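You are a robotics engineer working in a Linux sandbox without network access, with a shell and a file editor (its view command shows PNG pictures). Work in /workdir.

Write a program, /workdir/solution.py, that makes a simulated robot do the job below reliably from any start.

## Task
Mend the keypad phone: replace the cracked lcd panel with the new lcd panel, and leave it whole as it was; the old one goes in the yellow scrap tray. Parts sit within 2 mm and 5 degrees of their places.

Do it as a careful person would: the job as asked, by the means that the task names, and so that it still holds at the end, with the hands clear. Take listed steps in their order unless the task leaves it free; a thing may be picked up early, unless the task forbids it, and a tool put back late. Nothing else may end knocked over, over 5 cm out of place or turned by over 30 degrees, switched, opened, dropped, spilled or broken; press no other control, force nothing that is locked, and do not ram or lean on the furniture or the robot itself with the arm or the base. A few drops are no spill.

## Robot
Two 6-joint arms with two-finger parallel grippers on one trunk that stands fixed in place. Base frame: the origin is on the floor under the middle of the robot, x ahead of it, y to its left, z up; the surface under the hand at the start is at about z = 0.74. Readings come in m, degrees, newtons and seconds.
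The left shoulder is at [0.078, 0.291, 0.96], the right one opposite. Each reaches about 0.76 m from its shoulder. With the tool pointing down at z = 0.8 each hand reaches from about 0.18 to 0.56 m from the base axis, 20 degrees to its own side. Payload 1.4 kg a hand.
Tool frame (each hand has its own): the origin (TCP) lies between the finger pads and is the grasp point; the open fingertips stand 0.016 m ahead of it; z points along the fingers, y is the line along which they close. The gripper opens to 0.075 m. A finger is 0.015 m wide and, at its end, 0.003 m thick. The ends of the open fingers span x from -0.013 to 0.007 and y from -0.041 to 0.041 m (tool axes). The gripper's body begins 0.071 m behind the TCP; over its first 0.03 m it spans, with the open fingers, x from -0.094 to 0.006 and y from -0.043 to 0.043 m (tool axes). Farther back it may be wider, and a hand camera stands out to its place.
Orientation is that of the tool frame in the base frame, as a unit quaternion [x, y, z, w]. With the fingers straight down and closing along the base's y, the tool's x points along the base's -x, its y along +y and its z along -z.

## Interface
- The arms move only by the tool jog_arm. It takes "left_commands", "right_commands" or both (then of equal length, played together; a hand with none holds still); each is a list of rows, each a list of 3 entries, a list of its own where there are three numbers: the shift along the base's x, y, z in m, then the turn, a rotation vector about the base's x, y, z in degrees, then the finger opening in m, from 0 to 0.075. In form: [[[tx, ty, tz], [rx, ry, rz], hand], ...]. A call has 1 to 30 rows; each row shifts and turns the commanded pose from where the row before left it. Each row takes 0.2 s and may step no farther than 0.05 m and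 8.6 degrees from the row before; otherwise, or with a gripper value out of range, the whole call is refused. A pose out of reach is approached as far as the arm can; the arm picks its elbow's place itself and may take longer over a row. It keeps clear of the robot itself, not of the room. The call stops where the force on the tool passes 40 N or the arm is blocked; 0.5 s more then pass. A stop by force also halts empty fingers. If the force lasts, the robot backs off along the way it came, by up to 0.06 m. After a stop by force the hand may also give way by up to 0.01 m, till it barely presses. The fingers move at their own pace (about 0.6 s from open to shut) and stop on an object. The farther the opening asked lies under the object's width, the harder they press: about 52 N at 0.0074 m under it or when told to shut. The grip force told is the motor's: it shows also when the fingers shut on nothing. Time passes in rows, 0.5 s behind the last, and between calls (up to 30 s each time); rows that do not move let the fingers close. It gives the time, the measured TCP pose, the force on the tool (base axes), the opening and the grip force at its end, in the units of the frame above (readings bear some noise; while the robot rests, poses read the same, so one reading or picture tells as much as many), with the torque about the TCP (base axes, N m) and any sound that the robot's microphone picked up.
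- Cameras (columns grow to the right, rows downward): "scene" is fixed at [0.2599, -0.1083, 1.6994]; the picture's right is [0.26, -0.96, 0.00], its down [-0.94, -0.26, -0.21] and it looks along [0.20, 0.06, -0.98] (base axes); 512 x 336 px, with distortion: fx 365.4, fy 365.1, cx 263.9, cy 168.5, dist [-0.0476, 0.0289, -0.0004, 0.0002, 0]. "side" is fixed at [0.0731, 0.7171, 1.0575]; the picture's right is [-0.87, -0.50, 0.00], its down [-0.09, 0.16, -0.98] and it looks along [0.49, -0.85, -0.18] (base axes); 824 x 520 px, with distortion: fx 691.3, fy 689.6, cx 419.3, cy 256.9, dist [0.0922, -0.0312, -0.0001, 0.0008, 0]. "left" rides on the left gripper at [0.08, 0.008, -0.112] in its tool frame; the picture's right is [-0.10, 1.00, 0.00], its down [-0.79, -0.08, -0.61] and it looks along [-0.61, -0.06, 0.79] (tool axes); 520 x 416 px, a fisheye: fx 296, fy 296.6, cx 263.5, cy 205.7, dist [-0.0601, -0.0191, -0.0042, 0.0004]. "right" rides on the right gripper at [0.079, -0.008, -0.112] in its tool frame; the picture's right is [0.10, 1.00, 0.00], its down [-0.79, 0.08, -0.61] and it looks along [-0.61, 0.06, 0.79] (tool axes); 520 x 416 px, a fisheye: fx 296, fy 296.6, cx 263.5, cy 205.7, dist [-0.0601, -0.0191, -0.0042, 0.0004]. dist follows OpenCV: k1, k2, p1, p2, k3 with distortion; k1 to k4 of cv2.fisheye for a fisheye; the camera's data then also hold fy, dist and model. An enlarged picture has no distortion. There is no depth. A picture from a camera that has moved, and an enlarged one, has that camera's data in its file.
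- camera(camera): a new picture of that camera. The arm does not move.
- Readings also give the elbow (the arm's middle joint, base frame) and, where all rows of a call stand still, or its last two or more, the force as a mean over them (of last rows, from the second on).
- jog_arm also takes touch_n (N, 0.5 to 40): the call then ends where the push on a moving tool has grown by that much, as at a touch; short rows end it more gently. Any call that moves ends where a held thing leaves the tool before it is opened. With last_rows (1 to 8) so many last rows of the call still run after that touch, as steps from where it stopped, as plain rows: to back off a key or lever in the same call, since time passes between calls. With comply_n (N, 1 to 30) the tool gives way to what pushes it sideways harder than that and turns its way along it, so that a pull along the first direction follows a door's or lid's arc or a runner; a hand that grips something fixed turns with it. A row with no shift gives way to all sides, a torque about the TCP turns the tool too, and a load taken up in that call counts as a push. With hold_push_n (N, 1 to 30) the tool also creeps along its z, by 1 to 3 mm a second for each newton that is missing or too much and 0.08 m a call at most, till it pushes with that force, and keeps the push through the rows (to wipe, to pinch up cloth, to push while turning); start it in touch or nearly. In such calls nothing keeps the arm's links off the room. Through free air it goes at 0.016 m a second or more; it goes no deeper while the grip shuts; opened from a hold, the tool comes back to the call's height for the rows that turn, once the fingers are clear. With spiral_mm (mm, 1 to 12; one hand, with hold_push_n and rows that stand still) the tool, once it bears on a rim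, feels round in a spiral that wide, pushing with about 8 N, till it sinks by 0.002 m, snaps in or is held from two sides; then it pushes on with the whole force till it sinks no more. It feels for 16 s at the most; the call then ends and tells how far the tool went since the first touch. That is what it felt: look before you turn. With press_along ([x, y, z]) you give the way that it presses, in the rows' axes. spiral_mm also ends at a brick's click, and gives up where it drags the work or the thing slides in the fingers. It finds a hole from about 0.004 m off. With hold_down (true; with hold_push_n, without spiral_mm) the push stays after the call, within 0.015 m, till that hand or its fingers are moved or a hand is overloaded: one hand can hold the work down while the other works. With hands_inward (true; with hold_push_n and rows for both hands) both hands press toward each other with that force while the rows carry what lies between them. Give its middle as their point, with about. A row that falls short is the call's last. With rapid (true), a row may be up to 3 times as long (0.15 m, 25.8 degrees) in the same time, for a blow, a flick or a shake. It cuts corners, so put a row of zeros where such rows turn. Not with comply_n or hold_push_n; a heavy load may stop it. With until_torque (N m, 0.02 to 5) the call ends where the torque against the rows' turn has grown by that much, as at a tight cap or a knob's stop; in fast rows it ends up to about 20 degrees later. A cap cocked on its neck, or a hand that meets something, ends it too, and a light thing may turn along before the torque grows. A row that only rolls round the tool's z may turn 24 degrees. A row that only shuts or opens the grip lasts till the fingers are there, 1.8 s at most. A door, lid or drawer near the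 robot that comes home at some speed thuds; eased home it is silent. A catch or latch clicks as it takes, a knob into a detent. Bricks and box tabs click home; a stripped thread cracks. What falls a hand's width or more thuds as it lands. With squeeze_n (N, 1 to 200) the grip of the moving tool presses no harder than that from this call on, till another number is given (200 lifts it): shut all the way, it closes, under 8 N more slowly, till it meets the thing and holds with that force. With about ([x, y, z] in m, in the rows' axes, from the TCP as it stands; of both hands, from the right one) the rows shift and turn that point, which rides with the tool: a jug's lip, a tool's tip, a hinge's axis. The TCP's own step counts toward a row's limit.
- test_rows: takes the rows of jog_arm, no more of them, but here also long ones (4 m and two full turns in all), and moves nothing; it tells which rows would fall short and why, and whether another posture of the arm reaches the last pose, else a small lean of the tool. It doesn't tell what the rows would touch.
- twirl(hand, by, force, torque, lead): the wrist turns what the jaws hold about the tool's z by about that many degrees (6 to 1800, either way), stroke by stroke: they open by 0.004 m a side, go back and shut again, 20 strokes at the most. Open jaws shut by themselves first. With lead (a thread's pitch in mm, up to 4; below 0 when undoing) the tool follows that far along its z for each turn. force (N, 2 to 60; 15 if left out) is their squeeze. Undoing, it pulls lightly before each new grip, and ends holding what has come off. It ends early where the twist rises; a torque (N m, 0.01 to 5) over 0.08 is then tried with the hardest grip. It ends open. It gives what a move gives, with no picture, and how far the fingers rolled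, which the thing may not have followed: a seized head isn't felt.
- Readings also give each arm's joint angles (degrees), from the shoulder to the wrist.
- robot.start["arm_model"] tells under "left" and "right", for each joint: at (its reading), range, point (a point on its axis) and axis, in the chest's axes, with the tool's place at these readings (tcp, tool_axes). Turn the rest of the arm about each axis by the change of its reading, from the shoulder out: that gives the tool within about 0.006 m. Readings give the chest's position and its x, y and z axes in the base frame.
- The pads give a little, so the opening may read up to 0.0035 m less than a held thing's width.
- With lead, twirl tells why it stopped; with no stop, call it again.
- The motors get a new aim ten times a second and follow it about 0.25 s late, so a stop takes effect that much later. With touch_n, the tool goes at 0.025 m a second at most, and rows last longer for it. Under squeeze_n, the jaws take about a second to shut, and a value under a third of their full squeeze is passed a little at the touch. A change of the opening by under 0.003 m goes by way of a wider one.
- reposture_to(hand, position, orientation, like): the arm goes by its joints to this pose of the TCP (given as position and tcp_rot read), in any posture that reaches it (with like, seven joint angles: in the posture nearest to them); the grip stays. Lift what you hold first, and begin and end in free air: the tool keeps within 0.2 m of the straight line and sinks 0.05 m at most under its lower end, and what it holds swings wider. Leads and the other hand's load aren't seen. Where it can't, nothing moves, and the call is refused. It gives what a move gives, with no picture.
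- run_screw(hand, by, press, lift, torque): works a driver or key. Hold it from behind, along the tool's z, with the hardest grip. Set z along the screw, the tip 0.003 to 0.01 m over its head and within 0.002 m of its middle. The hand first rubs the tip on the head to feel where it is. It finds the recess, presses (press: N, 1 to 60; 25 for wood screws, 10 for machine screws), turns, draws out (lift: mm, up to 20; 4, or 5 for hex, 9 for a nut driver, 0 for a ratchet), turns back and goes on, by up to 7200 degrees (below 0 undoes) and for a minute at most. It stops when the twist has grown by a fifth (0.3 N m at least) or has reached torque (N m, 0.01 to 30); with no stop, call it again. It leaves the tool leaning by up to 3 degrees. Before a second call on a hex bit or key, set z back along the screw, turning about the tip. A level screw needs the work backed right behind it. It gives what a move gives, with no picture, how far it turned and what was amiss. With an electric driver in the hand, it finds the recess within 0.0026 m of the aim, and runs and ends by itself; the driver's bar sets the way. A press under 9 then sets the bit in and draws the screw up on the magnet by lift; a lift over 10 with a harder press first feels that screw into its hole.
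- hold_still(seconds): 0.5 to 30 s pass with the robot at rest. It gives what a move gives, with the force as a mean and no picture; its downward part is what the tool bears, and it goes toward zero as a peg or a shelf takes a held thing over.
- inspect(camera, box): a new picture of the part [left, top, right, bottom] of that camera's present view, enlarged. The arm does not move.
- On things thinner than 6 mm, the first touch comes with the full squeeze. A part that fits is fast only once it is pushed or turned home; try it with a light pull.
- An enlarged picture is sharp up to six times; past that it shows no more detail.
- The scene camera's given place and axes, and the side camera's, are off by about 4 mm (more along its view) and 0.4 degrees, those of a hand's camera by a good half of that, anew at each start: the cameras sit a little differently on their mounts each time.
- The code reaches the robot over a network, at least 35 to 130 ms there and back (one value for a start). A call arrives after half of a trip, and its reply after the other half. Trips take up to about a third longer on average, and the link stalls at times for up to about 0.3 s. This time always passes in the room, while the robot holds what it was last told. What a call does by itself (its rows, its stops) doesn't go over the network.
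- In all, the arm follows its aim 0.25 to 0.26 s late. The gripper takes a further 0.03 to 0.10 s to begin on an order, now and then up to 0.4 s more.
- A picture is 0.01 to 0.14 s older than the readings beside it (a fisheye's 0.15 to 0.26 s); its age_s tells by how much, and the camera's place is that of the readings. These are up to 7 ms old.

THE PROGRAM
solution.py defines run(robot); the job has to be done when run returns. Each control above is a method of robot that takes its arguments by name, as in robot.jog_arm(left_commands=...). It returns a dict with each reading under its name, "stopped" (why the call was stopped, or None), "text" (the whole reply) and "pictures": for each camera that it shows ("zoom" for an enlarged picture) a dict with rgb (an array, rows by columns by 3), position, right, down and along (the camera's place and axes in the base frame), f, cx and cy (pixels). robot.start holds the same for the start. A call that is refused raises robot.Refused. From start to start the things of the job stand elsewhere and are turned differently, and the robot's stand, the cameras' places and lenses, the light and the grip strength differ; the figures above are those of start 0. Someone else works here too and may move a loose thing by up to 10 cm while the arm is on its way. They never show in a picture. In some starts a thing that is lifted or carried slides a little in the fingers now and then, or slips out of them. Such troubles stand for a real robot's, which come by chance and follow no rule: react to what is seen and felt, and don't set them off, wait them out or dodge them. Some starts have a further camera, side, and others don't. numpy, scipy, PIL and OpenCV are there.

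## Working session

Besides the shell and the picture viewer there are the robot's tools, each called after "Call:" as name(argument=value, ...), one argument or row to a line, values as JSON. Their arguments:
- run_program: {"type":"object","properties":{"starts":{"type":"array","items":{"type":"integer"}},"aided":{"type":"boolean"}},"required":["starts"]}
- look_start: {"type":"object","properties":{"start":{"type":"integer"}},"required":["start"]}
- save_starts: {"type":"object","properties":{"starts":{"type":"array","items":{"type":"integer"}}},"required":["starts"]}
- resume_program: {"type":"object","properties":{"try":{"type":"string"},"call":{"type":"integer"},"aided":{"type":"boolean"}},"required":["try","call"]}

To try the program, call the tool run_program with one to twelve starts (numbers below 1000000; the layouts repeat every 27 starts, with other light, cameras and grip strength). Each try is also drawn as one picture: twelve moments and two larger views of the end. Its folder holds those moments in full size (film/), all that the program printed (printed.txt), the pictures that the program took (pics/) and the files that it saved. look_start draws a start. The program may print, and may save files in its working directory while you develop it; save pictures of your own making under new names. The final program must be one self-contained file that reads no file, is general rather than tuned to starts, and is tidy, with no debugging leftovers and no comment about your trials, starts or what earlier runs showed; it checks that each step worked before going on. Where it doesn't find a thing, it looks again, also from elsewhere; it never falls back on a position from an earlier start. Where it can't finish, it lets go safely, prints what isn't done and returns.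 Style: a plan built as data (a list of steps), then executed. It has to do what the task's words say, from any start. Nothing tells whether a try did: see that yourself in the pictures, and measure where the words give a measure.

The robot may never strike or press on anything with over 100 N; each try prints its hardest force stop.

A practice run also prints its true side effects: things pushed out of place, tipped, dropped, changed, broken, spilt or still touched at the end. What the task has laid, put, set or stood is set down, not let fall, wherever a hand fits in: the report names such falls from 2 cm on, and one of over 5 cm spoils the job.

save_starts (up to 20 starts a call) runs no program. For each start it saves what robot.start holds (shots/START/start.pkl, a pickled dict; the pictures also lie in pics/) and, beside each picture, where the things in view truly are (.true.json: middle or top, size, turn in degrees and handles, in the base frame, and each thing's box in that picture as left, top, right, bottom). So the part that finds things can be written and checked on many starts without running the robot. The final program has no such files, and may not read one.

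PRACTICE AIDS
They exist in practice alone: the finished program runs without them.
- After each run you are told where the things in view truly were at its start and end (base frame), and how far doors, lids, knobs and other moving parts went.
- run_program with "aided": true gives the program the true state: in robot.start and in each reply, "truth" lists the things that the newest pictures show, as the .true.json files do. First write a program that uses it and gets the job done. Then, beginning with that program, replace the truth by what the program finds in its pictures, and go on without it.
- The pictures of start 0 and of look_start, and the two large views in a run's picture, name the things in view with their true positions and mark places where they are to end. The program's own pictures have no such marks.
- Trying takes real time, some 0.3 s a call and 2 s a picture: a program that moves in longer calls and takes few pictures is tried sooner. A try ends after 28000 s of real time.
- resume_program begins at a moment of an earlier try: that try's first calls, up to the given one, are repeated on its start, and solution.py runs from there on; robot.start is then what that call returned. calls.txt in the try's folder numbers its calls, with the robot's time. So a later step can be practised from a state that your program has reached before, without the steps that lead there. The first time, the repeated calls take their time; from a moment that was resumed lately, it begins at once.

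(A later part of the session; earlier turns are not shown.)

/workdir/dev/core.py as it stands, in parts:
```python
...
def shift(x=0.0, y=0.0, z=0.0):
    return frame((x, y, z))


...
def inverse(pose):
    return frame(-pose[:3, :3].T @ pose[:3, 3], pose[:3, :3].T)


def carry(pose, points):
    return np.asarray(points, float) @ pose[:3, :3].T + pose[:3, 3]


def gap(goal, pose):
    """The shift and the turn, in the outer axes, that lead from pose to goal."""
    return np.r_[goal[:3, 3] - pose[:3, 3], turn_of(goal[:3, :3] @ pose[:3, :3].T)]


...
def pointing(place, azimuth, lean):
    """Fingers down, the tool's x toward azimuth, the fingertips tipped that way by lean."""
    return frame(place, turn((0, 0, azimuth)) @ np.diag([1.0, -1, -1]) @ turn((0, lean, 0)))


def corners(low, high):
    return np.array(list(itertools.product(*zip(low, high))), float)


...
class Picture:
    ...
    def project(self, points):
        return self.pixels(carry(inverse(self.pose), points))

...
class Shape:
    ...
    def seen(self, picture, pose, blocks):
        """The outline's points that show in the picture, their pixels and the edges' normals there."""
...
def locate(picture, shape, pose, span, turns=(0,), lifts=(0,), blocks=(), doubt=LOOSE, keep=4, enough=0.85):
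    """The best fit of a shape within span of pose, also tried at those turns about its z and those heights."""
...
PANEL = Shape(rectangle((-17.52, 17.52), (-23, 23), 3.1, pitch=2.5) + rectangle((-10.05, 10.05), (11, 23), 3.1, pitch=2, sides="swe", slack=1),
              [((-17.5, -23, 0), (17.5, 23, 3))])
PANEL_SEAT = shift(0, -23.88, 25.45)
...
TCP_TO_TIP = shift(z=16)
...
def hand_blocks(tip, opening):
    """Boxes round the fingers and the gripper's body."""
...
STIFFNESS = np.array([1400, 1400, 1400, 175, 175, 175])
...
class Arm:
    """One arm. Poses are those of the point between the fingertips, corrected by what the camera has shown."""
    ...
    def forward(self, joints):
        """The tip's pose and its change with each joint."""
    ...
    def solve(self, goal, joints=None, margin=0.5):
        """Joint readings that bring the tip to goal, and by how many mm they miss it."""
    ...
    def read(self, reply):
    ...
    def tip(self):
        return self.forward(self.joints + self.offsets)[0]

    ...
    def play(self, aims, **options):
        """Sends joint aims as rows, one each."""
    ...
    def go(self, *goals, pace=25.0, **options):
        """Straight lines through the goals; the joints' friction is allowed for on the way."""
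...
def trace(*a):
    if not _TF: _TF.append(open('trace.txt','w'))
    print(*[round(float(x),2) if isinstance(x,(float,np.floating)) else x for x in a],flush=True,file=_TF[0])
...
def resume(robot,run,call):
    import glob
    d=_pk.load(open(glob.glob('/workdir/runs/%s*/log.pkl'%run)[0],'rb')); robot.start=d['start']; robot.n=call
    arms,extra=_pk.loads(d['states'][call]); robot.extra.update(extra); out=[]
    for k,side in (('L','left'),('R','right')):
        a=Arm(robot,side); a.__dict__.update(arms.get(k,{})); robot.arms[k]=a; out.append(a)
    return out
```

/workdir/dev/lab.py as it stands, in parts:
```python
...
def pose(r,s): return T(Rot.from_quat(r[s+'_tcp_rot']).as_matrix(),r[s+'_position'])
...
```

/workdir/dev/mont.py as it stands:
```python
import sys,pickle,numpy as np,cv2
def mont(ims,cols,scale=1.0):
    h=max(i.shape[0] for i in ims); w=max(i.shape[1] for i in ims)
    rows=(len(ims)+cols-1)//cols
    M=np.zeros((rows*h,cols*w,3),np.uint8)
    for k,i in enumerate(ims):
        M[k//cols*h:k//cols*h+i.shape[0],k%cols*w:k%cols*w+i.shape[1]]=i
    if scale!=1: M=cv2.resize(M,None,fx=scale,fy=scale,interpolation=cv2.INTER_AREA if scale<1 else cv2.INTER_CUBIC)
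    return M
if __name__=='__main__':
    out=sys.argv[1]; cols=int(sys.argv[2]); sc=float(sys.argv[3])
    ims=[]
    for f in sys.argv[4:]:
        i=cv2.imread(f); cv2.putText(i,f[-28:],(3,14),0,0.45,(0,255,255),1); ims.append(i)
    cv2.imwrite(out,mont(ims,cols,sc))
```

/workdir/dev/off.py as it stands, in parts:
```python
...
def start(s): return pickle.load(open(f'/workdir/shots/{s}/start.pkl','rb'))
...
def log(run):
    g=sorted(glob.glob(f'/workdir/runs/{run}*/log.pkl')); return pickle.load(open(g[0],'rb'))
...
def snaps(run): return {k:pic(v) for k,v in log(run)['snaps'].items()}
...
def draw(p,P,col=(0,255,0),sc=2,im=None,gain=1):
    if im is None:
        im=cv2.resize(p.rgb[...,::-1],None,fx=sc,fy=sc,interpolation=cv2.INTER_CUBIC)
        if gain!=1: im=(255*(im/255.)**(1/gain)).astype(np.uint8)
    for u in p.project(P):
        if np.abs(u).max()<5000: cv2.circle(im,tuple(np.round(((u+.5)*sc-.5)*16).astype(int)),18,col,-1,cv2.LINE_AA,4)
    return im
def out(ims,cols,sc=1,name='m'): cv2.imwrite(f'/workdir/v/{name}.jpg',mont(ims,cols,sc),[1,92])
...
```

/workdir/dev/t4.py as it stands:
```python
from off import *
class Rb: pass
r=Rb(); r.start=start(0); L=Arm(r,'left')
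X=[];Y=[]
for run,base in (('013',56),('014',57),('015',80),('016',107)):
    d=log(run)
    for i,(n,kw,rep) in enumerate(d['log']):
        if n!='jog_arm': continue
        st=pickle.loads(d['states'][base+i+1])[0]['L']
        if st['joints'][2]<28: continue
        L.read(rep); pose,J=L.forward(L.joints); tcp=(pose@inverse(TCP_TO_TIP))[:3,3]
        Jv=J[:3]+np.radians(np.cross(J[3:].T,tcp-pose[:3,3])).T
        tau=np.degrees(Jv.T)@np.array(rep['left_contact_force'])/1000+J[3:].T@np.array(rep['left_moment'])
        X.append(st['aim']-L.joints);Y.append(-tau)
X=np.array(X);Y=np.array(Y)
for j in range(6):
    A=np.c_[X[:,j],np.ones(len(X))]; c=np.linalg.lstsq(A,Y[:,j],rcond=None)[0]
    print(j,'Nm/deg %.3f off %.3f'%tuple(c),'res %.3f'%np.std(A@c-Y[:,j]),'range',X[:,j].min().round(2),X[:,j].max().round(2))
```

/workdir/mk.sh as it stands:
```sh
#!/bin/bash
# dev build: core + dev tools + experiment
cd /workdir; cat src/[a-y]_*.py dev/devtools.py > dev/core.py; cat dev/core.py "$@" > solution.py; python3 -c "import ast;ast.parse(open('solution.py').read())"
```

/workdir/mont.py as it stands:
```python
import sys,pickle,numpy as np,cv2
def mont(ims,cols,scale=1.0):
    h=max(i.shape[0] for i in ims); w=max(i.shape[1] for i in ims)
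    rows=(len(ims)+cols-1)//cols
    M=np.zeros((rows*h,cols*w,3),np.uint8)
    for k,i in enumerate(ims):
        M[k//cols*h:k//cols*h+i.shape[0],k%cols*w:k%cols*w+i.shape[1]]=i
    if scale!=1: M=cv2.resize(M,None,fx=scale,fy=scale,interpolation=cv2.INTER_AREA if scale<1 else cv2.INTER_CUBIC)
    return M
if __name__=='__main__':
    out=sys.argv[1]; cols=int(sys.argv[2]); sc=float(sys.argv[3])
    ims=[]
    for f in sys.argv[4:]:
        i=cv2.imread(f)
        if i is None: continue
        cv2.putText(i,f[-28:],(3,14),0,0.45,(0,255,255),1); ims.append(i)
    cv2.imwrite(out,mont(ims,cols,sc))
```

```bash
cd /workdir; cat runs/020*/trace.txt
```

```text
a [-0.21 -0.35 -0.38 -0.39 -0.46 -0.59  3.96 -1.07  5.67]
a [-0.07 -0.90 -0.27 -0.37 -0.37 -0.39  4.44 -2.23  9.65]
a [-0.23 -0.53 -0.27 -0.61 -0.35 -0.62  5.00 -0.86  6.62]
a [-0.08 -0.85  0.12 -0.42 -0.22 -0.25  3.04 -1.04  7.42]
a [-0.28 -0.15 -1.18  0.34 -0.43 -0.66  4.35 -0.52  7.13]
a [-0.17 -0.15 -0.64  0.05 -0.43 -0.65  2.66 -0.95  4.80]
a [-0.10 -0.74  0.33 -0.28 -0.39 -0.47  1.10 -0.85  5.45]
a mean [-0.16 -0.53 -0.33 -0.24 -0.38 -0.52  3.51 -1.07  6.68] sd [0.07 0.30 0.46 0.30 0.08 0.14 1.24 0.50 1.50]
b [-0.31 -0.65  0.09 -0.12 -0.28 -0.43  2.22  1.12  5.62]
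b [-0.15 -0.20 -0.61  0.05 -0.05 -0.44  3.25  0.04  4.63]
b [-0.24 -0.59 -0.32 -0.33 -0.28 -0.34  4.50 -0.27  7.13]
b [-0.19 -0.09 -0.55 -0.06 -0.28 -0.48  2.97 -0.24  3.78]
b [-0.24 -0.73  0.50 -0.48 -0.27 -0.48  1.76  0.69  4.46]
b [-0.29 -0.24 -1.08  0.10 -0.24 -0.58  5.46 -0.05  7.41]
b [-0.18 -0.45  0.31 -0.57 -0.36 -0.41  2.01 -0.30  3.03]
b mean [-0.23 -0.42 -0.24 -0.20 -0.25 -0.45  3.17  0.14  5.15] sd [0.05 0.23 0.52 0.24 0.09 0.07 1.27 0.51 1.53]
c [-0.06 -0.47  0.47  0.51 -0.34 -0.47 -3.61  0.58  2.14]
c [-0.16 -0.53  0.93  0.80 -0.35 -0.62 -6.38  2.57  0.41]
c [-0.14 -0.45  0.07  1.06 -0.48 -0.46 -3.88  0.98  3.88]
c [-0.10 -0.17  0.32  0.89 -0.36 -0.40 -5.02  1.48  0.08]
c [-0.20 -0.48  0.32  0.83 -0.46 -0.61 -3.87  1.59  2.88]
c [-0.13 -0.50  0.60  0.63 -0.39 -0.56 -4.45  1.44  1.73]
c [-0.32 -0.57  0.81  0.68 -0.42 -0.67 -4.79  3.22  1.42]
c mean [-0.16 -0.45  0.50  0.77 -0.40 -0.54 -4.57  1.69  1.79] sd [0.08 0.12 0.28 0.17 0.05 0.09 0.88 0.84 1.23]
d [-0.12 -0.30  0.69  0.47 -0.10 -0.14 -4.02  2.27 -0.72]
d [ 0.10  0.04  0.11  0.88  0.00 -0.14 -4.72  0.78 -1.17]
d [-0.10  0.04 -0.20  0.77 -0.33 -0.26 -2.50  0.74  0.69]
d [-0.19 -0.05  0.42  0.47 -0.21 -0.28 -3.40  2.26 -1.47]
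d [-0.20  0.19  0.16  0.97 -0.24 -0.53 -5.06  2.72 -2.48]
d [-0.08 -0.32  0.83  0.69 -0.16 -0.37 -5.96  2.33 -1.19]
d [-0.15  0.06  0.04  1.09 -0.32 -0.32 -4.79  1.99 -0.60]
d mean [-0.10 -0.05  0.29  0.76 -0.19 -0.29 -4.35  1.87 -0.99] sd [0.09 0.18 0.34 0.22 0.11 0.13 1.06 0.73 0.89]
e [-0.13 -0.55  0.53 -0.08 -0.40 -0.49 -1.04  0.15  2.74]
e [-0.28 -0.74  0.47 -0.18 -0.42 -0.59  0.65  0.93  4.71]
e [-0.25 -0.44  1.09  0.04 -0.17 -0.38 -3.43  3.03 -1.14]
e [-0.22 -1.02  0.99 -0.26 -0.25 -0.41 -0.64  1.39  4.61]
e [-0.26 -0.60 -0.34  0.16 -0.31 -0.32  2.69  0.47  7.08]
e [-0.12 -1.08  0.46  0.20 -0.32 -0.42 -0.58  0.19  7.51]
e [-0.34 -0.32 -0.74  0.33 -0.51 -0.48  3.18  0.32  6.74]
e mean [-0.23 -0.68  0.35  0.03 -0.34 -0.44  0.12  0.93  4.61] sd [0.07 0.26 0.62 0.20 0.11 0.08 2.12 0.95 2.82]
```

```bash
cd /workdir && cat > dev/t9.py <<'E'
from off import *
class Rb: pass
r=Rb(); r.start=start(0); L=Arm(r,'left')
d=log('019'); base=128
for i,(n,kw,rep) in enumerate(d['log']):
    if n!='jog_arm' or i<25: continue
    st=pickle.loads(d['states'][base+i+1])[0]['L']
    L.read(rep); pose,J=L.forward(L.joints); tcp=(pose@inverse(TCP_TO_TIP))[:3,3]
    e=gap(L.forward(st['aim'])[0],pose)
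    Jv=np.degrees(J[:3]+np.radians(np.cross(J[3:].T,tcp-pose[:3,3])).T)/1000
    tau=(st['aim']-L.joints)*STIFFNESS/1000
    w=np.linalg.solve(np.vstack([Jv,J[3:]]).T,tau)
    print(i,'aim-q',(st['aim']-L.joints)[1:4],'e',e[:3],'F',np.array(rep['left_contact_force']),np.array(rep['left_moment']),'pred',-w)
print(d['log'][41][2]['text']); print(d['log'][58][2]['text'])
E
cd dev && python3 t9.py; python3 t4.py
```

```text
25 aim-q [-0.36  0.64 -0.61] e [0.84 0.65 0.48] F [ 3.30 -0.70  0.00] [ 0.05  0.05 -0.01] pred [13.28 -5.00  2.36  1.37  3.20 -1.00]
26 aim-q [0.81 0.50 0.47] e [ -5.41   3.74 -10.14] F [1.30 0.20 1.70] [-0.03  0.01 -0.01] pred [ 0.69 -0.15  2.38  0.09  0.11 -0.09]
27 aim-q [ 1.01 -0.39  0.59] e [-2.51  2.07 -7.62] F [-2.10  1.40  0.20] [-0.04  0.03 -0.01] pred [-14.41   5.40  -0.56  -1.42  -3.43   1.02]
28 aim-q [ 1.07 -0.18  0.57] e [-3.63  2.39 -9.06] F [-2.40  0.90 -0.20] [-0.06 -0.01 -0.03] pred [-11.64   4.48   0.23  -1.15  -2.79   0.81]
29 aim-q [ 1.17 -0.11  0.56] e [ -4.32   2.45 -10.40] F [-3.60  1.60 -0.10] [-0.05 -0.02 -0.04] pred [-11.24   4.50   0.63  -1.13  -2.69   0.78]
30 aim-q [1.27 0.01 0.69] e [ -5.76   2.92 -11.86] F [-1.00  0.70  1.00] [-0.01 -0.01 -0.03] pred [-10.33   4.21   1.09  -1.04  -2.51   0.71]
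31 aim-q [ 0.89  0.50 -0.11] e [ -3.96   1.69 -10.47] F [-6.00  2.20 -0.50] [-0.02 -0.02 -0.02] pred [ 0.88  0.46  2.78  0.02  0.22 -0.14]
32 aim-q [0.98 0.66 0.05] e [ -5.67   2.26 -12.16] F [-1.50  0.70  0.10] [-0.02  0.04 -0.04] pred [ 2.56  0.04  3.35  0.15  0.59 -0.28]
33 aim-q [1.13 0.71 0.10] e [ -7.34   1.16 -13.35] F [-3.40  0.30  0.60] [-0.04  0.01 -0.03] pred [ 2.02  0.33  3.66  0.14  0.43 -0.18]
34 aim-q [1.18 0.91 0.18] e [ -8.85   1.47 -14.77] F [0.60 0.00 1.40] [-0.05  0.01 -0.02] pred [ 4.71 -0.40  4.35  0.35  1.05 -0.39]
35 aim-q [1.29 0.60 0.27] e [ -8.01   1.05 -14.12] F [1.40 0.50 0.80] [-0.05 -0.01  0.00] pred [-1.02  1.62  3.38 -0.18 -0.32  0.01]
36 aim-q [1.35 0.56 0.26] e [ -7.66   1.70 -14.36] F [-3.30  1.10 -0.40] [-0.07 -0.03 -0.02] pred [-2.11  1.70  3.35 -0.21 -0.57  0.08]
37 aim-q [1.31 0.59 0.18] e [ -7.45   1.44 -14.19] F [-5.40  1.50  0.20] [ 0.02 -0.01 -0.03] pred [-1.17  1.57  3.45 -0.18 -0.34 -0.00]
38 aim-q [ 0.73  0.99 -0.33] e [ -5.81   0.70 -11.02] F [-1.10  0.40  0.20] [-0.03  0.03 -0.01] pred [10.09 -2.31  4.19  0.81  2.37 -0.80]
39 aim-q [ 0.84  1.09 -0.22] e [ -7.29   1.06 -12.38] F [0.60 0.30 0.80] [-0.04 -0.02 -0.03] pred [10.61 -2.54  4.58  0.88  2.47 -0.79]
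40 aim-q [ 0.90  1.09 -0.15] e [ -7.87   1.01 -12.94] F [1.70 0.00 0.80] [ 0.00  0.06 -0.03] pred [10.05 -2.10  4.59  0.77  2.32 -0.77]
41 aim-q [ 0.91  0.52 -0.12] e [ -5.26  -0.06 -10.36] F [-0.40  1.80  0.70] [-0.04  0.01 -0.01] pred [ 1.27  1.02  2.85 -0.07  0.27 -0.16]
42 aim-q [ 0.09 -0.10 -0.10] e [ 0.40 -0.66 -0.42] F [-4.20  1.70 -0.50] [-0.02 -0.03 -0.06] pred [-2.11  1.04 -0.12 -0.25 -0.48  0.15]
43 aim-q [-0.85 -0.24 -0.40] e [ 4.60 -2.58  8.95] F [-1.40  0.10 -1.20] [-0.01  0.03  0.02] pred [ 3.19 -1.65 -1.66  0.39  0.82 -0.17]
44 aim-q [-0.91  0.01 -0.48] e [ 3.78 -2.52  8.52] F [-2.60  1.00 -1.10] [-0.01 -0.03  0.01] pred [ 7.62 -3.26 -0.91  0.83  1.86 -0.48]
45 aim-q [-1.07  0.48 -0.50] e [ 1.94 -2.01  7.91] F [ 2.60 -1.10 -0.40] [0.04 0.02 0.04] pred [16.16 -6.42  0.46  1.68  3.85 -1.05]
46 aim-q [-1.16  0.32 -0.66] e [ 3.55 -2.64  9.53] F [-0.70  1.00 -0.80] [ 0.01 -0.01  0.04] pred [14.63 -5.90 -0.07  1.54  3.52 -0.95]
47 aim-q [-1.29  0.29 -0.69] e [ 4.41 -2.31 10.68] F [ 3.30 -1.20 -0.70] [0.03 0.06 0.01] pred [15.29 -6.21 -0.28  1.59  3.68 -1.03]
48 aim-q [-1.33  0.29 -0.78] e [ 5.00 -2.20 11.09] F [-2.30  1.30 -0.90] [-0.01 -0.05  0.05] pred [15.63 -6.43 -0.24  1.64  3.77 -1.06]
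49 aim-q [-1.42  0.39 -0.90] e [ 5.47 -1.62 11.39] F [ 0.00 -0.80 -1.50] [ 0.02 -0.02  0.02] pred [18.05 -7.45  0.10  1.88  4.37 -1.23]
50 aim-q [-1.57  0.38 -0.80] e [ 5.73 -1.23 12.78] F [ 3.90 -2.90 -1.10] [0.04 0.00 0.05] pred [18.98 -7.87 -0.18  1.95  4.57 -1.32]
51 aim-q [-1.64  0.19 -0.80] e [ 6.82 -1.42 14.41] F [ 0.40 -1.40 -0.50] [0.01 0.04 0.01] pred [16.56 -7.23 -0.88  1.76  4.01 -1.14]
52 aim-q [-1.76  0.12 -0.96] e [ 8.10 -1.76 15.95] F [ 0.20  0.10 -0.90] [ 0.06 -0.01  0.04] pred [16.51 -7.39 -1.16  1.80  4.02 -1.12]
53 aim-q [-1.88  0.22 -0.77] e [ 7.22 -1.04 16.55] F [ 4.80 -2.40 -1.40] [0.06 0.04 0.02] pred [18.92 -8.39 -1.02  2.02  4.56 -1.28]
54 aim-q [-1.94  0.08 -0.79] e [ 8.08 -1.26 17.87] F [-1.10  0.80 -1.10] [ 0.03 -0.03  0.03] pred [17.21 -7.90 -1.55  1.87  4.16 -1.16]
55 aim-q [-2.08  0.10 -0.85] e [ 8.25 -1.79 19.01] F [ 2.40 -1.30 -1.70] [0.08 0.07 0.03] pred [18.83 -8.33 -1.56  1.99  4.54 -1.26]
56 aim-q [-2.17  0.11 -0.96] e [ 9.19 -1.54 19.75] F [ 0.00 -0.40 -1.30] [0.06 0.02 0.02] pred [19.83 -8.64 -1.54  2.05  4.79 -1.39]
57 aim-q [-2.22  0.80 -1.06] e [ 6.52 -0.29 17.02] F [ 3.70 -1.10 -0.80] [0.05 0.01 0.03] pred [ 31.84 -12.88   1.26   3.23   7.59  -2.27]
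58 aim-q [-2.19  0.79 -0.99] e [ 5.91 -0.64 16.68] F [ 5.40 -2.80  0.30] [0.05 0.03 0.00] pred [ 31.50 -12.42   1.23   3.12   7.50  -2.25]
59 aim-q [-0.04 -0.13 -0.01] e [1.26 0.92 0.96] F [-2.20  1.50 -1.30] [ 0.00 -0.05 -0.02] pred [-1.86  0.15 -0.49 -0.09 -0.42  0.15]
time: 252.2
left_position: [0.5088, 0.0676, 0.8112]
left_tcp_rot: [-0.704, 0.708, 0.003, -0.054]
left_contact_force: [-0.4, 1.8, 0.7]
left_mean force: [-0.8, 0.68, 0.53]
left_moment: [-0.04, 0.01, -0.01]
left_gripper_width: 0.0341
left_grip_force: 12.1
left_joint angles: [20.9, 60.6, 0.0, 52.9, 69.4, 84.5, 110.4]
left_elbow: [0.2952, 0.2123, 1.0868]
right_position: [0.3215, -0.0847, 0.9616]
right_tcp_rot: [-0.008, 1.0, 0.0, 0.002]
right_contact_force: [0.5, -0.2, 0.7]
right_mean force: [-0.11, 0.05, -0.06]
right_moment: [0.0, 0.02, -0.01]
right_gripper_width: 0.0745
right_grip_force: 0.0
right_joint angles: [35.3, 22.6, 0.0, 81.5, 75.8, 90.1, 34.4]
right_elbow: [0.1608, -0.2332, 1.2053]
left joints allow a turn about the tool's z of: [40.0, 0.0]
chest position: [0.0, 0.0, 0.96]
chest axes: [[1.0, 0.0, 0.0], [0.0, 1.0, 0.0], [0.0, 0.0, 1.0]]
time: 267.9
left_position: [0.5258, 0.0642, 0.8291]
left_tcp_rot: [-0.7, 0.711, -0.034, -0.05]
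left_contact_force: [5.4, -2.8, 0.3]
left_mean force: [4.12, -2.17, -0.9]
left_moment: [0.05, 0.03, 0.0]
left_gripper_width: 0.0341
left_grip_force: 11.9
left_joint angles: [20.1, 60.1, 0.0, 50.2, 68.6, 83.2, 109.3]
left_elbow: [0.2958, 0.2152, 1.0954]
right_position: [0.3215, -0.0847, 0.9616]
right_tcp_rot: [-0.008, 1.0, 0.0, 0.002]
right_contact_force: [0.3, -0.2, -0.2]
right_mean force: [-0.14, 0.09, -0.01]
right_moment: [-0.01, 0.04, 0.01]
right_gripper_width: 0.0745
right_grip_force: 0.0
right_joint angles: [35.3, 22.6, 0.0, 81.5, 75.8, 90.1, 34.4]
right_elbow: [0.1608, -0.2332, 1.2053]
left joints allow a turn about the tool's z of: [30.0, 0.0]
chest position: [0.0, 0.0, 0.96]
chest axes: [[1.0, 0.0, 0.0], [0.0, 1.0, 0.0], [0.0, 0.0, 1.0]]
0 Nm/deg 0.348 off -0.124 res 0.313 range -0.34 0.24
1 Nm/deg 1.449 off -0.267 res 1.122 range -2.69 3.01
2 Nm/deg 1.287 off -0.056 res 0.670 range -3.43 0.78
3 Nm/deg -0.165 off -0.207 res 0.396 range -1.16 5.64
4 Nm/deg -0.003 off -0.005 res 0.111 range -0.44 0.25
5 Nm/deg 0.072 off 0.046 res 0.089 range -0.5 0.45
```

```bash
cd /workdir && cat > dev/e9.py <<'E'
def main(robot,st):
    L,R=resume(robot,'016',128)
    L.play([L.aim]); L.go(shift(z=45)@L.tip)
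    q0=L.joints.copy(); t0=L.tip; a0=L.aim.copy()
    def rep(tag): trace(tag,'aim',(L.aim-a0)[1:4],'q',(L.joints-q0)[1:4],'tip',gap(L.tip,t0)[:3],'F',L.force,np.array(L.reply.get('left_mean force',[0,0,0.])),np.array(L.reply['left_moment']))
    for k in range(4): L.play([L.aim]*4); rep('still')
    rad=np.array([0.89,-0.45,0]); A=L.forward(a0)[0]; off=L.offsets; L.offsets=np.zeros(6)
    for k in list(range(1,21))+list(range(19,-1,-1)):
        a,_=L.solve(shift(*(-0.25*k*rad))@A,a0); L.offsets=off; L.play([a]*4); rep('r%02d'%k); L.offsets=np.zeros(6)
    L.offsets=off
    for k in range(8):
        L.play([a0+[0,0.1,0,0,0,0],a0,a0,a0,a0]); rep('blip')
E
./mk.sh dev/ehead.py dev/e9.py
```

```text
(no output)
```

Call:
resume_program(
  try="016_start0",
  call=128,
)

```text
start 0: the program ran to its end; ended at 193 s after 54 calls; force stops 0; side effects: kp cracked is still touched; picture: runs/021_start0/film.png
truly, at the start (base frame, m): new lcd panel middle [0.549, -0.059, 0.742], turned -57.0 degrees; front housing middle [0.53, 0.092, 0.768], turned -90.0 degrees; rear housing middle [0.53, 0.092, 0.772], turned -90.0 degrees; red back cover middle [0.53, 0.092, 0.777], turned -90.0 degrees; scrap tray top [0.396, 0.026, 0.744], turned 2.0 degrees; yellow scrap tray middle [0.396, 0.026, 0.752], turned 2.0 degrees; purple cell middle [0.455, -0.233, 0.772], turned 98.0 degrees; purple cell middle [0.505, -0.233, 0.772], turned -90.0 degrees; purple cell middle [0.455, -0.283, 0.772], turned 145.0 degrees; purple cell middle [0.505, -0.283, 0.772], turned -43.0 degrees; purple cell middle [0.455, -0.333, 0.772], turned -168.0 degrees; purple cell middle [0.505, -0.333, 0.772], turned 4.0 degrees; purple cell middle [0.455, -0.383, 0.772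], turned -121.0 degrees; purple cell middle [0.505, -0.383, 0.772], turned 51.0 degrees; blue control board middle [0.59, -0.308, 0.755], turned -92.0 degrees
truly, at the end (base frame, m): new lcd panel middle [0.549, -0.059, 0.742], turned -57.0 degrees; green main board middle [0.549, 0.283, 0.749], turned -90.0 degrees; tiny loudspeaker middle [0.549, 0.245, 0.751], turned -90.0 degrees; camera module middle [0.549, 0.264, 0.752], turned -90.0 degrees; front housing middle [0.53, 0.092, 0.768], turned -90.0 degrees; rear housing middle [0.474, 0.281, 0.753], turned -90.0 degrees; red back cover middle [0.474, 0.281, 0.758], turned -90.0 degrees; cracked lcd panel middle [0.529, 0.069, 0.814], turned -90.0 degrees; scrap tray top [0.396, 0.026, 0.744], turned 2.0 degrees; yellow scrap tray middle [0.396, 0.026, 0.752], turned 2.0 degrees; leaflet middle [0.769, -0.001, 0.873], turned -79.0 degrees; purple cell middle [0.455, -0.233, 0.772], turned 98.0 degrees; purple cell middle [0.505, -0.233, 0.772], turned -90.0 degrees; purple cell middle [0.455, -0.283, 0.772], turned 145.0 degrees; purple cell middle [0.505, -0.283, 0.772], turned -43.0 degrees; purple cell middle [0.455, -0.333, 0.772], turned -168.0 degrees
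```

```bash
cd /workdir; cat runs/021*/trace.txt
```

```text
still aim [0.00 0.00 0.00] q [ 0.04 -0.06  0.06] tip [ 0.00  0.12 -0.05] F [-2.10  0.70 -1.30] [-1.85  0.48 -0.69] [-0.02 -0.05 -0.01]
still aim [0.00 0.00 0.00] q [ 0.03 -0.07  0.04] tip [0.09 0.02 0.06] F [-2.10  0.10 -0.60] [-2.00  0.41 -0.64] [-0.02 -0.05 -0.01]
still aim [0.00 0.00 0.00] q [ 0.03 -0.08  0.04] tip [ 0.04 -0.25  0.15] F [-1.50  0.40 -0.50] [-1.78  0.60 -0.86] [-0.04 -0.07 -0.01]
still aim [0.00 0.00 0.00] q [-0.01 -0.05  0.04] tip [ 0.02 -0.24  0.35] F [-1.80 -0.60 -0.70] [-1.60  0.53 -0.62] [ 0.03 -0.02  0.01]
r01 aim [-0.09  0.16 -0.08] q [ 0.01 -0.12  0.07] tip [ 0.16 -0.26  0.45] F [-1.70  0.50 -1.50] [-1.63  0.48 -0.94] [-0.02  0.01 -0.02]
r02 aim [-0.17  0.33 -0.15] q [ 0.00 -0.12  0.07] tip [ 0.17 -0.27  0.53] F [-1.10  1.20 -0.70] [-1.73  0.56 -0.71] [-0.02 -0.04 -0.03]
r03 aim [-0.26  0.49 -0.23] q [-0.00 -0.12  0.07] tip [ 0.17 -0.35  0.62] F [-0.90  0.10 -1.10] [-1.42  0.78 -0.68] [-0.02 -0.03  0.01]
r04 aim [-0.34  0.65 -0.31] q [-0.00 -0.13  0.06] tip [ 0.24 -0.35  0.63] F [-2.00  0.50 -0.40] [-1.45  0.47 -0.74] [-0.03 -0.07  0.01]
r05 aim [-0.43  0.81 -0.38] q [-0.01 -0.14  0.05] tip [ 0.50 -0.10  0.74] F [-0.30  0.50 -1.10] [-1.31  0.40 -0.58] [-0.02  0.00  0.01]
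r06 aim [-0.51  0.97 -0.46] q [-0.02 -0.15  0.04] tip [ 0.57 -0.18  0.84] F [-0.60 -0.10 -0.80] [-0.93  0.13 -0.56] [ 0.00 -0.05 -0.02]
r07 aim [-0.60  1.13 -0.53] q [ 0.03 -0.24  0.08] tip [ 0.67 -0.31  0.83] F [ 0.70 -0.20 -0.20] [ 0.90  0.01 -0.32] [-0.02 -0.03  0.03]
r08 aim [-0.68  1.29 -0.60] q [ 0.00 -0.21  0.07] tip [ 0.64 -0.30  0.94] F [ 1.20 -0.60 -0.20] [1.20 0.07 0.02] [ 0.03 -0.02  0.02]
r09 aim [-0.76  1.45 -0.68] q [ 0.00 -0.21  0.07] tip [ 0.64 -0.30  0.94] F [ 1.10 -0.80 -0.50] [ 1.27 -0.34 -0.40] [-0.01  0.01  0.00]
r10 aim [-0.85  1.60 -0.75] q [ 0.00 -0.21  0.07] tip [ 0.64 -0.30  0.94] F [ 0.60 -0.60 -0.80] [ 1.54 -0.44 -0.06] [-0.02 -0.04  0.02]
r11 aim [-0.93  1.76 -0.83] q [-0.00 -0.22  0.06] tip [ 0.49 -0.76  1.03] F [ 4.90 -1.70 -0.50] [ 3.17 -0.97  0.08] [-0.02 -0.02 -0.04]
r12 aim [-1.01  1.92 -0.90] q [-0.01  0.10  0.09] tip [-0.86  0.08 -0.37] F [ 4.50 -1.30  0.60] [ 4.13 -1.31  0.35] [ 0.01 -0.02 -0.02]
r13 aim [-1.09  2.07 -0.97] q [-0.01  0.10  0.10] tip [-0.92  0.15 -0.38] F [ 3.80 -1.30  0.30] [ 4.13 -1.41 -0.06] [-0.02  0.02 -0.03]
r14 aim [-1.18  2.23 -1.04] q [-0.05  0.17  0.08] tip [-1.06  0.18 -0.40] F [ 3.90 -0.80  0.40] [ 4.28 -1.55  0.20] [-0.02 -0.03  0.02]
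r15 aim [-1.26  2.38 -1.12] q [-0.01  0.59  0.09] tip [-2.92  1.40 -2.73] F [ 5.30 -1.80 -1.10] [ 4.65 -1.49  0.08] [0.01 0.06 0.00]
r16 aim [-1.34  2.54 -1.19] q [-0.01  0.60  0.10] tip [-2.99  1.48 -2.82] F [ 5.10 -1.10  0.30] [ 4.72 -1.74  0.07] [-0.02  0.07  0.01]
r17 aim [-1.42  2.69 -1.26] q [-0.04  0.67  0.08] tip [-3.13  1.51 -2.85] F [ 5.30 -0.90  0.50] [ 4.48 -1.54 -0.11] [ 0.02 -0.02  0.02]
r18 aim [-1.50  2.84 -1.33] q [-0.04  0.67  0.08] tip [-3.13  1.51 -2.85] F [ 3.50 -0.90 -0.70] [ 4.58 -1.41  0.34] [0.03 0.03 0.01]
r19 aim [-1.58  3.00 -1.40] q [-0.04  0.68  0.09] tip [-3.19  1.58 -2.86] F [ 5.10 -1.60 -0.70] [ 4.09 -1.36 -0.18] [-0.03  0.03  0.03]
r20 aim [-1.66  3.15 -1.47] q [-0.04  0.68  0.10] tip [-3.26  1.57 -2.86] F [ 4.80 -2.00 -0.90] [ 4.10 -1.40 -0.11] [-0.02  0.02  0.01]
r19 aim [-1.58  3.00 -1.40] q [-0.05  1.06  0.07] tip [-5.04  1.83 -4.52] F [ 5.20 -1.80 -0.20] [ 4.89 -1.58  0.14] [0.00 0.04 0.00]
r18 aim [-1.50  2.84 -1.33] q [-0.08  1.10  0.08] tip [-5.18  1.87 -4.43] F [ 4.00 -1.80  0.00] [ 3.74 -1.25 -0.25] [-0.01  0.03  0.02]
r17 aim [-1.42  2.69 -1.26] q [-0.09  1.10  0.09] tip [-5.17  1.86 -4.35] F [ 4.20 -0.40 -0.40] [ 3.51 -1.07 -0.57] [-0.01  0.01  0.02]
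r16 aim [-1.34  2.54 -1.19] q [-0.13  1.17  0.07] tip [-5.21  2.22 -4.38] F [1.30 0.10 0.00] [ 1.52 -0.45 -0.52] [0.05 0.03 0.01]
r15 aim [-1.26  2.38 -1.12] q [-0.13  1.16  0.06] tip [-5.08  2.19 -4.27] F [ 1.50 -0.60 -0.50] [ 1.24 -0.29 -0.56] [ 0.01 -0.01 -0.01]
r14 aim [-1.18  2.23 -1.04] q [-0.13  1.17  0.06] tip [-5.25  1.93 -4.27] F [-0.10 -0.20 -0.20] [-0.36  0.28 -0.87] [-0.01 -0.03  0.00]
r13 aim [-1.09  2.07 -0.97] q [-0.14  1.16  0.06] tip [-5.17  1.93 -4.18] F [-0.90  0.10 -0.20] [ 0.01 -0.03 -0.69] [-0.04 -0.01 -0.02]
r12 aim [-1.01  1.92 -0.90] q [-0.16  1.15  0.06] tip [-5.08  1.93 -4.01] F [-0.50  0.10 -1.50] [-0.23 -0.12 -0.48] [ 0.00  0.00 -0.01]
r11 aim [-0.93  1.76 -0.83] q [-0.15  1.08  0.10] tip [-4.99  1.80 -3.74] F [0.30 0.00 0.40] [-0.12  0.02 -0.40] [0.02 0.00 0.02]
r10 aim [-0.85  1.60 -0.75] q [-0.16  1.08  0.10] tip [-4.99  1.72 -3.66] F [-0.70  0.70 -1.20] [-0.94  0.55 -0.92] [ 0.01 -0.04  0.01]
r09 aim [-0.76  1.45 -0.68] q [-0.22  1.08  0.09] tip [-4.73  1.84 -3.19] F [-3.00  0.30 -1.30] [-2.93  1.17 -0.93] [-0.02 -0.03  0.00]
r08 aim [-0.68  1.29 -0.60] q [-0.23  1.08  0.09] tip [-4.64  1.84 -3.02] F [-2.80  1.20 -1.70] [-3.41  0.80 -1.12] [-0.01 -0.02 -0.02]
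r07 aim [-0.60  1.13 -0.53] q [-0.21  1.01  0.11] tip [-4.50  1.73 -2.91] F [-3.00  1.20 -1.60] [-3.06  1.10 -1.40] [-0.02  0.03  0.02]
r06 aim [-0.51  0.97 -0.46] q [-0.23  0.99  0.09] tip [-4.28  1.74 -2.71] F [-3.50  1.10 -1.40] [-3.05  0.95 -0.80] [-0.01 -0.03  0.03]
r05 aim [-0.43  0.81 -0.38] q [-0.25  0.56  0.07] tip [-2.13  1.02 -0.56] F [-3.60  1.00 -0.60] [-3.50  1.46 -0.81] [-0.03 -0.04 -0.02]
r04 aim [-0.34  0.65 -0.31] q [-0.23  0.49  0.10] tip [-1.97  0.99 -0.37] F [-3.80  1.10 -1.80] [-3.67  1.54 -1.28] [-0.02 -0.01  0.01]
r03 aim [-0.26  0.49 -0.23] q [-0.24  0.48  0.09] tip [-1.90  0.91 -0.27] F [-4.30  1.10 -0.90] [-3.40  0.91 -0.67] [ 0.00 -0.07  0.02]
r02 aim [-0.17  0.33 -0.15] q [-0.24  0.47  0.08] tip [-1.83  0.83 -0.18] F [-3.80  1.90 -1.40] [-3.66  1.20 -0.82] [-0.02 -0.03 -0.01]
r01 aim [-0.09  0.16 -0.08] q [-0.25  0.37  0.08] tip [-1.45  0.55  0.31] F [-4.30  1.00 -0.20] [-4.05  1.36 -0.80] [-0.04 -0.01 -0.03]
r00 aim [ 0.00 -0.00  0.00] q [-0.25  0.36  0.07] tip [-1.36  0.49  0.42] F [-3.60  1.80 -0.90] [-4.01  1.09 -0.93] [-0.04 -0.01  0.00]
blip aim [0.00 0.00 0.00] q [-0.23  0.28  0.08] tip [-0.98  0.57  0.62] F [-1.80  0.40 -0.50] [-1.58  0.52 -0.52] [-0.01 -0.04 -0.01]
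blip aim [0.00 0.00 0.00] q [-0.23  0.28  0.08] tip [-1.19  0.13  0.62] F [-3.60  0.60 -0.90] [-3.46  1.06 -1.06] [-0.01  0.00 -0.02]
blip aim [0.00 0.00 0.00] q [-0.25  0.26  0.08] tip [-0.87  0.42  0.89] F [-1.70  1.40 -0.10] [-1.86  0.78 -0.70] [-0.02 -0.04 -0.06]
blip aim [0.00 0.00 0.00] q [-0.26  0.26  0.08] tip [-1.07  0.06  0.89] F [-3.60  0.70 -0.40] [-3.99  1.76 -0.57] [-0.05 -0.03  0.01]
blip aim [0.00 0.00 0.00] q [-0.22  0.19  0.09] tip [-0.96 -0.16  0.92] F [-3.80  0.90 -1.00] [-3.34  1.30 -0.69] [-0.01 -0.03 -0.02]
blip aim [0.00 0.00 0.00] q [-0.23  0.18  0.09] tip [-0.89 -0.23  1.01] F [-2.90  2.40 -1.80] [-3.38  0.90 -0.51] [-0.06 -0.01 -0.01]
blip aim [0.00 0.00 0.00] q [-0.24  0.17  0.07] tip [-0.49  0.31  1.13] F [-3.20  1.80 -0.90] [-2.73  0.89 -0.40] [-0.04  0.01 -0.02]
blip aim [0.00 0.00 0.00] q [-0.22  0.09  0.09] tip [-0.41 -0.15  1.33] F [-4.60  1.80 -0.90] [-4.57  1.65 -0.83] [-0.04 -0.03  0.01]
```

```bash
cd /workdir/dev && cat > t9.py <<'E'
from off import *
S=snaps('018'); print(list(S)[:12], S['h02'].rgb.shape)
ims=[]
for k in ('h02','h21'):
    p=S[k]; held=inverse(pointing((0,-24,26),270,5))@PANEL_SEAT; held[:3,3]=(-0.28,0.02,0.5)
    g=locate(p,PANEL,p.tip@held,3,blocks=hand_blocks(p.tip,p.width)); print(g.share,g.spread,gap(inverse(p.tip)@g.pose,held))
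    pts,_,_=PANEL.seen(p,g.pose,hand_blocks(p.tip,p.width))
    u=p.project(carry(g.pose,corners((-24,-30,0),(24,30,3)))); lo=(u.min(0)*4).astype(int); hi=(u.max(0)*4).astype(int)
    ims.append(draw(p,carry(g.pose,pts),sc=4)[lo[1]:hi[1],lo[0]:hi[0]])
out(ims,2)
E
python3 t9.py
```

```text
['h00', 'h01', 'h02', ' touch0', ' push0', ' twist0', 's0', 'h10', 'h11', 'h12', ' touch1', ' push1'] (520, 520, 3)
0.9347826086956522 [0.03 0.20 0.25 0.43 0.47 0.12] [ 0.08  0.03 -0.24 -0.19  2.47  0.16]
0.9545454545454546 [0.04 0.26 0.25 0.41 0.52 0.13] [-1.06 -0.03 -0.41  0.32 10.50  0.24]
```

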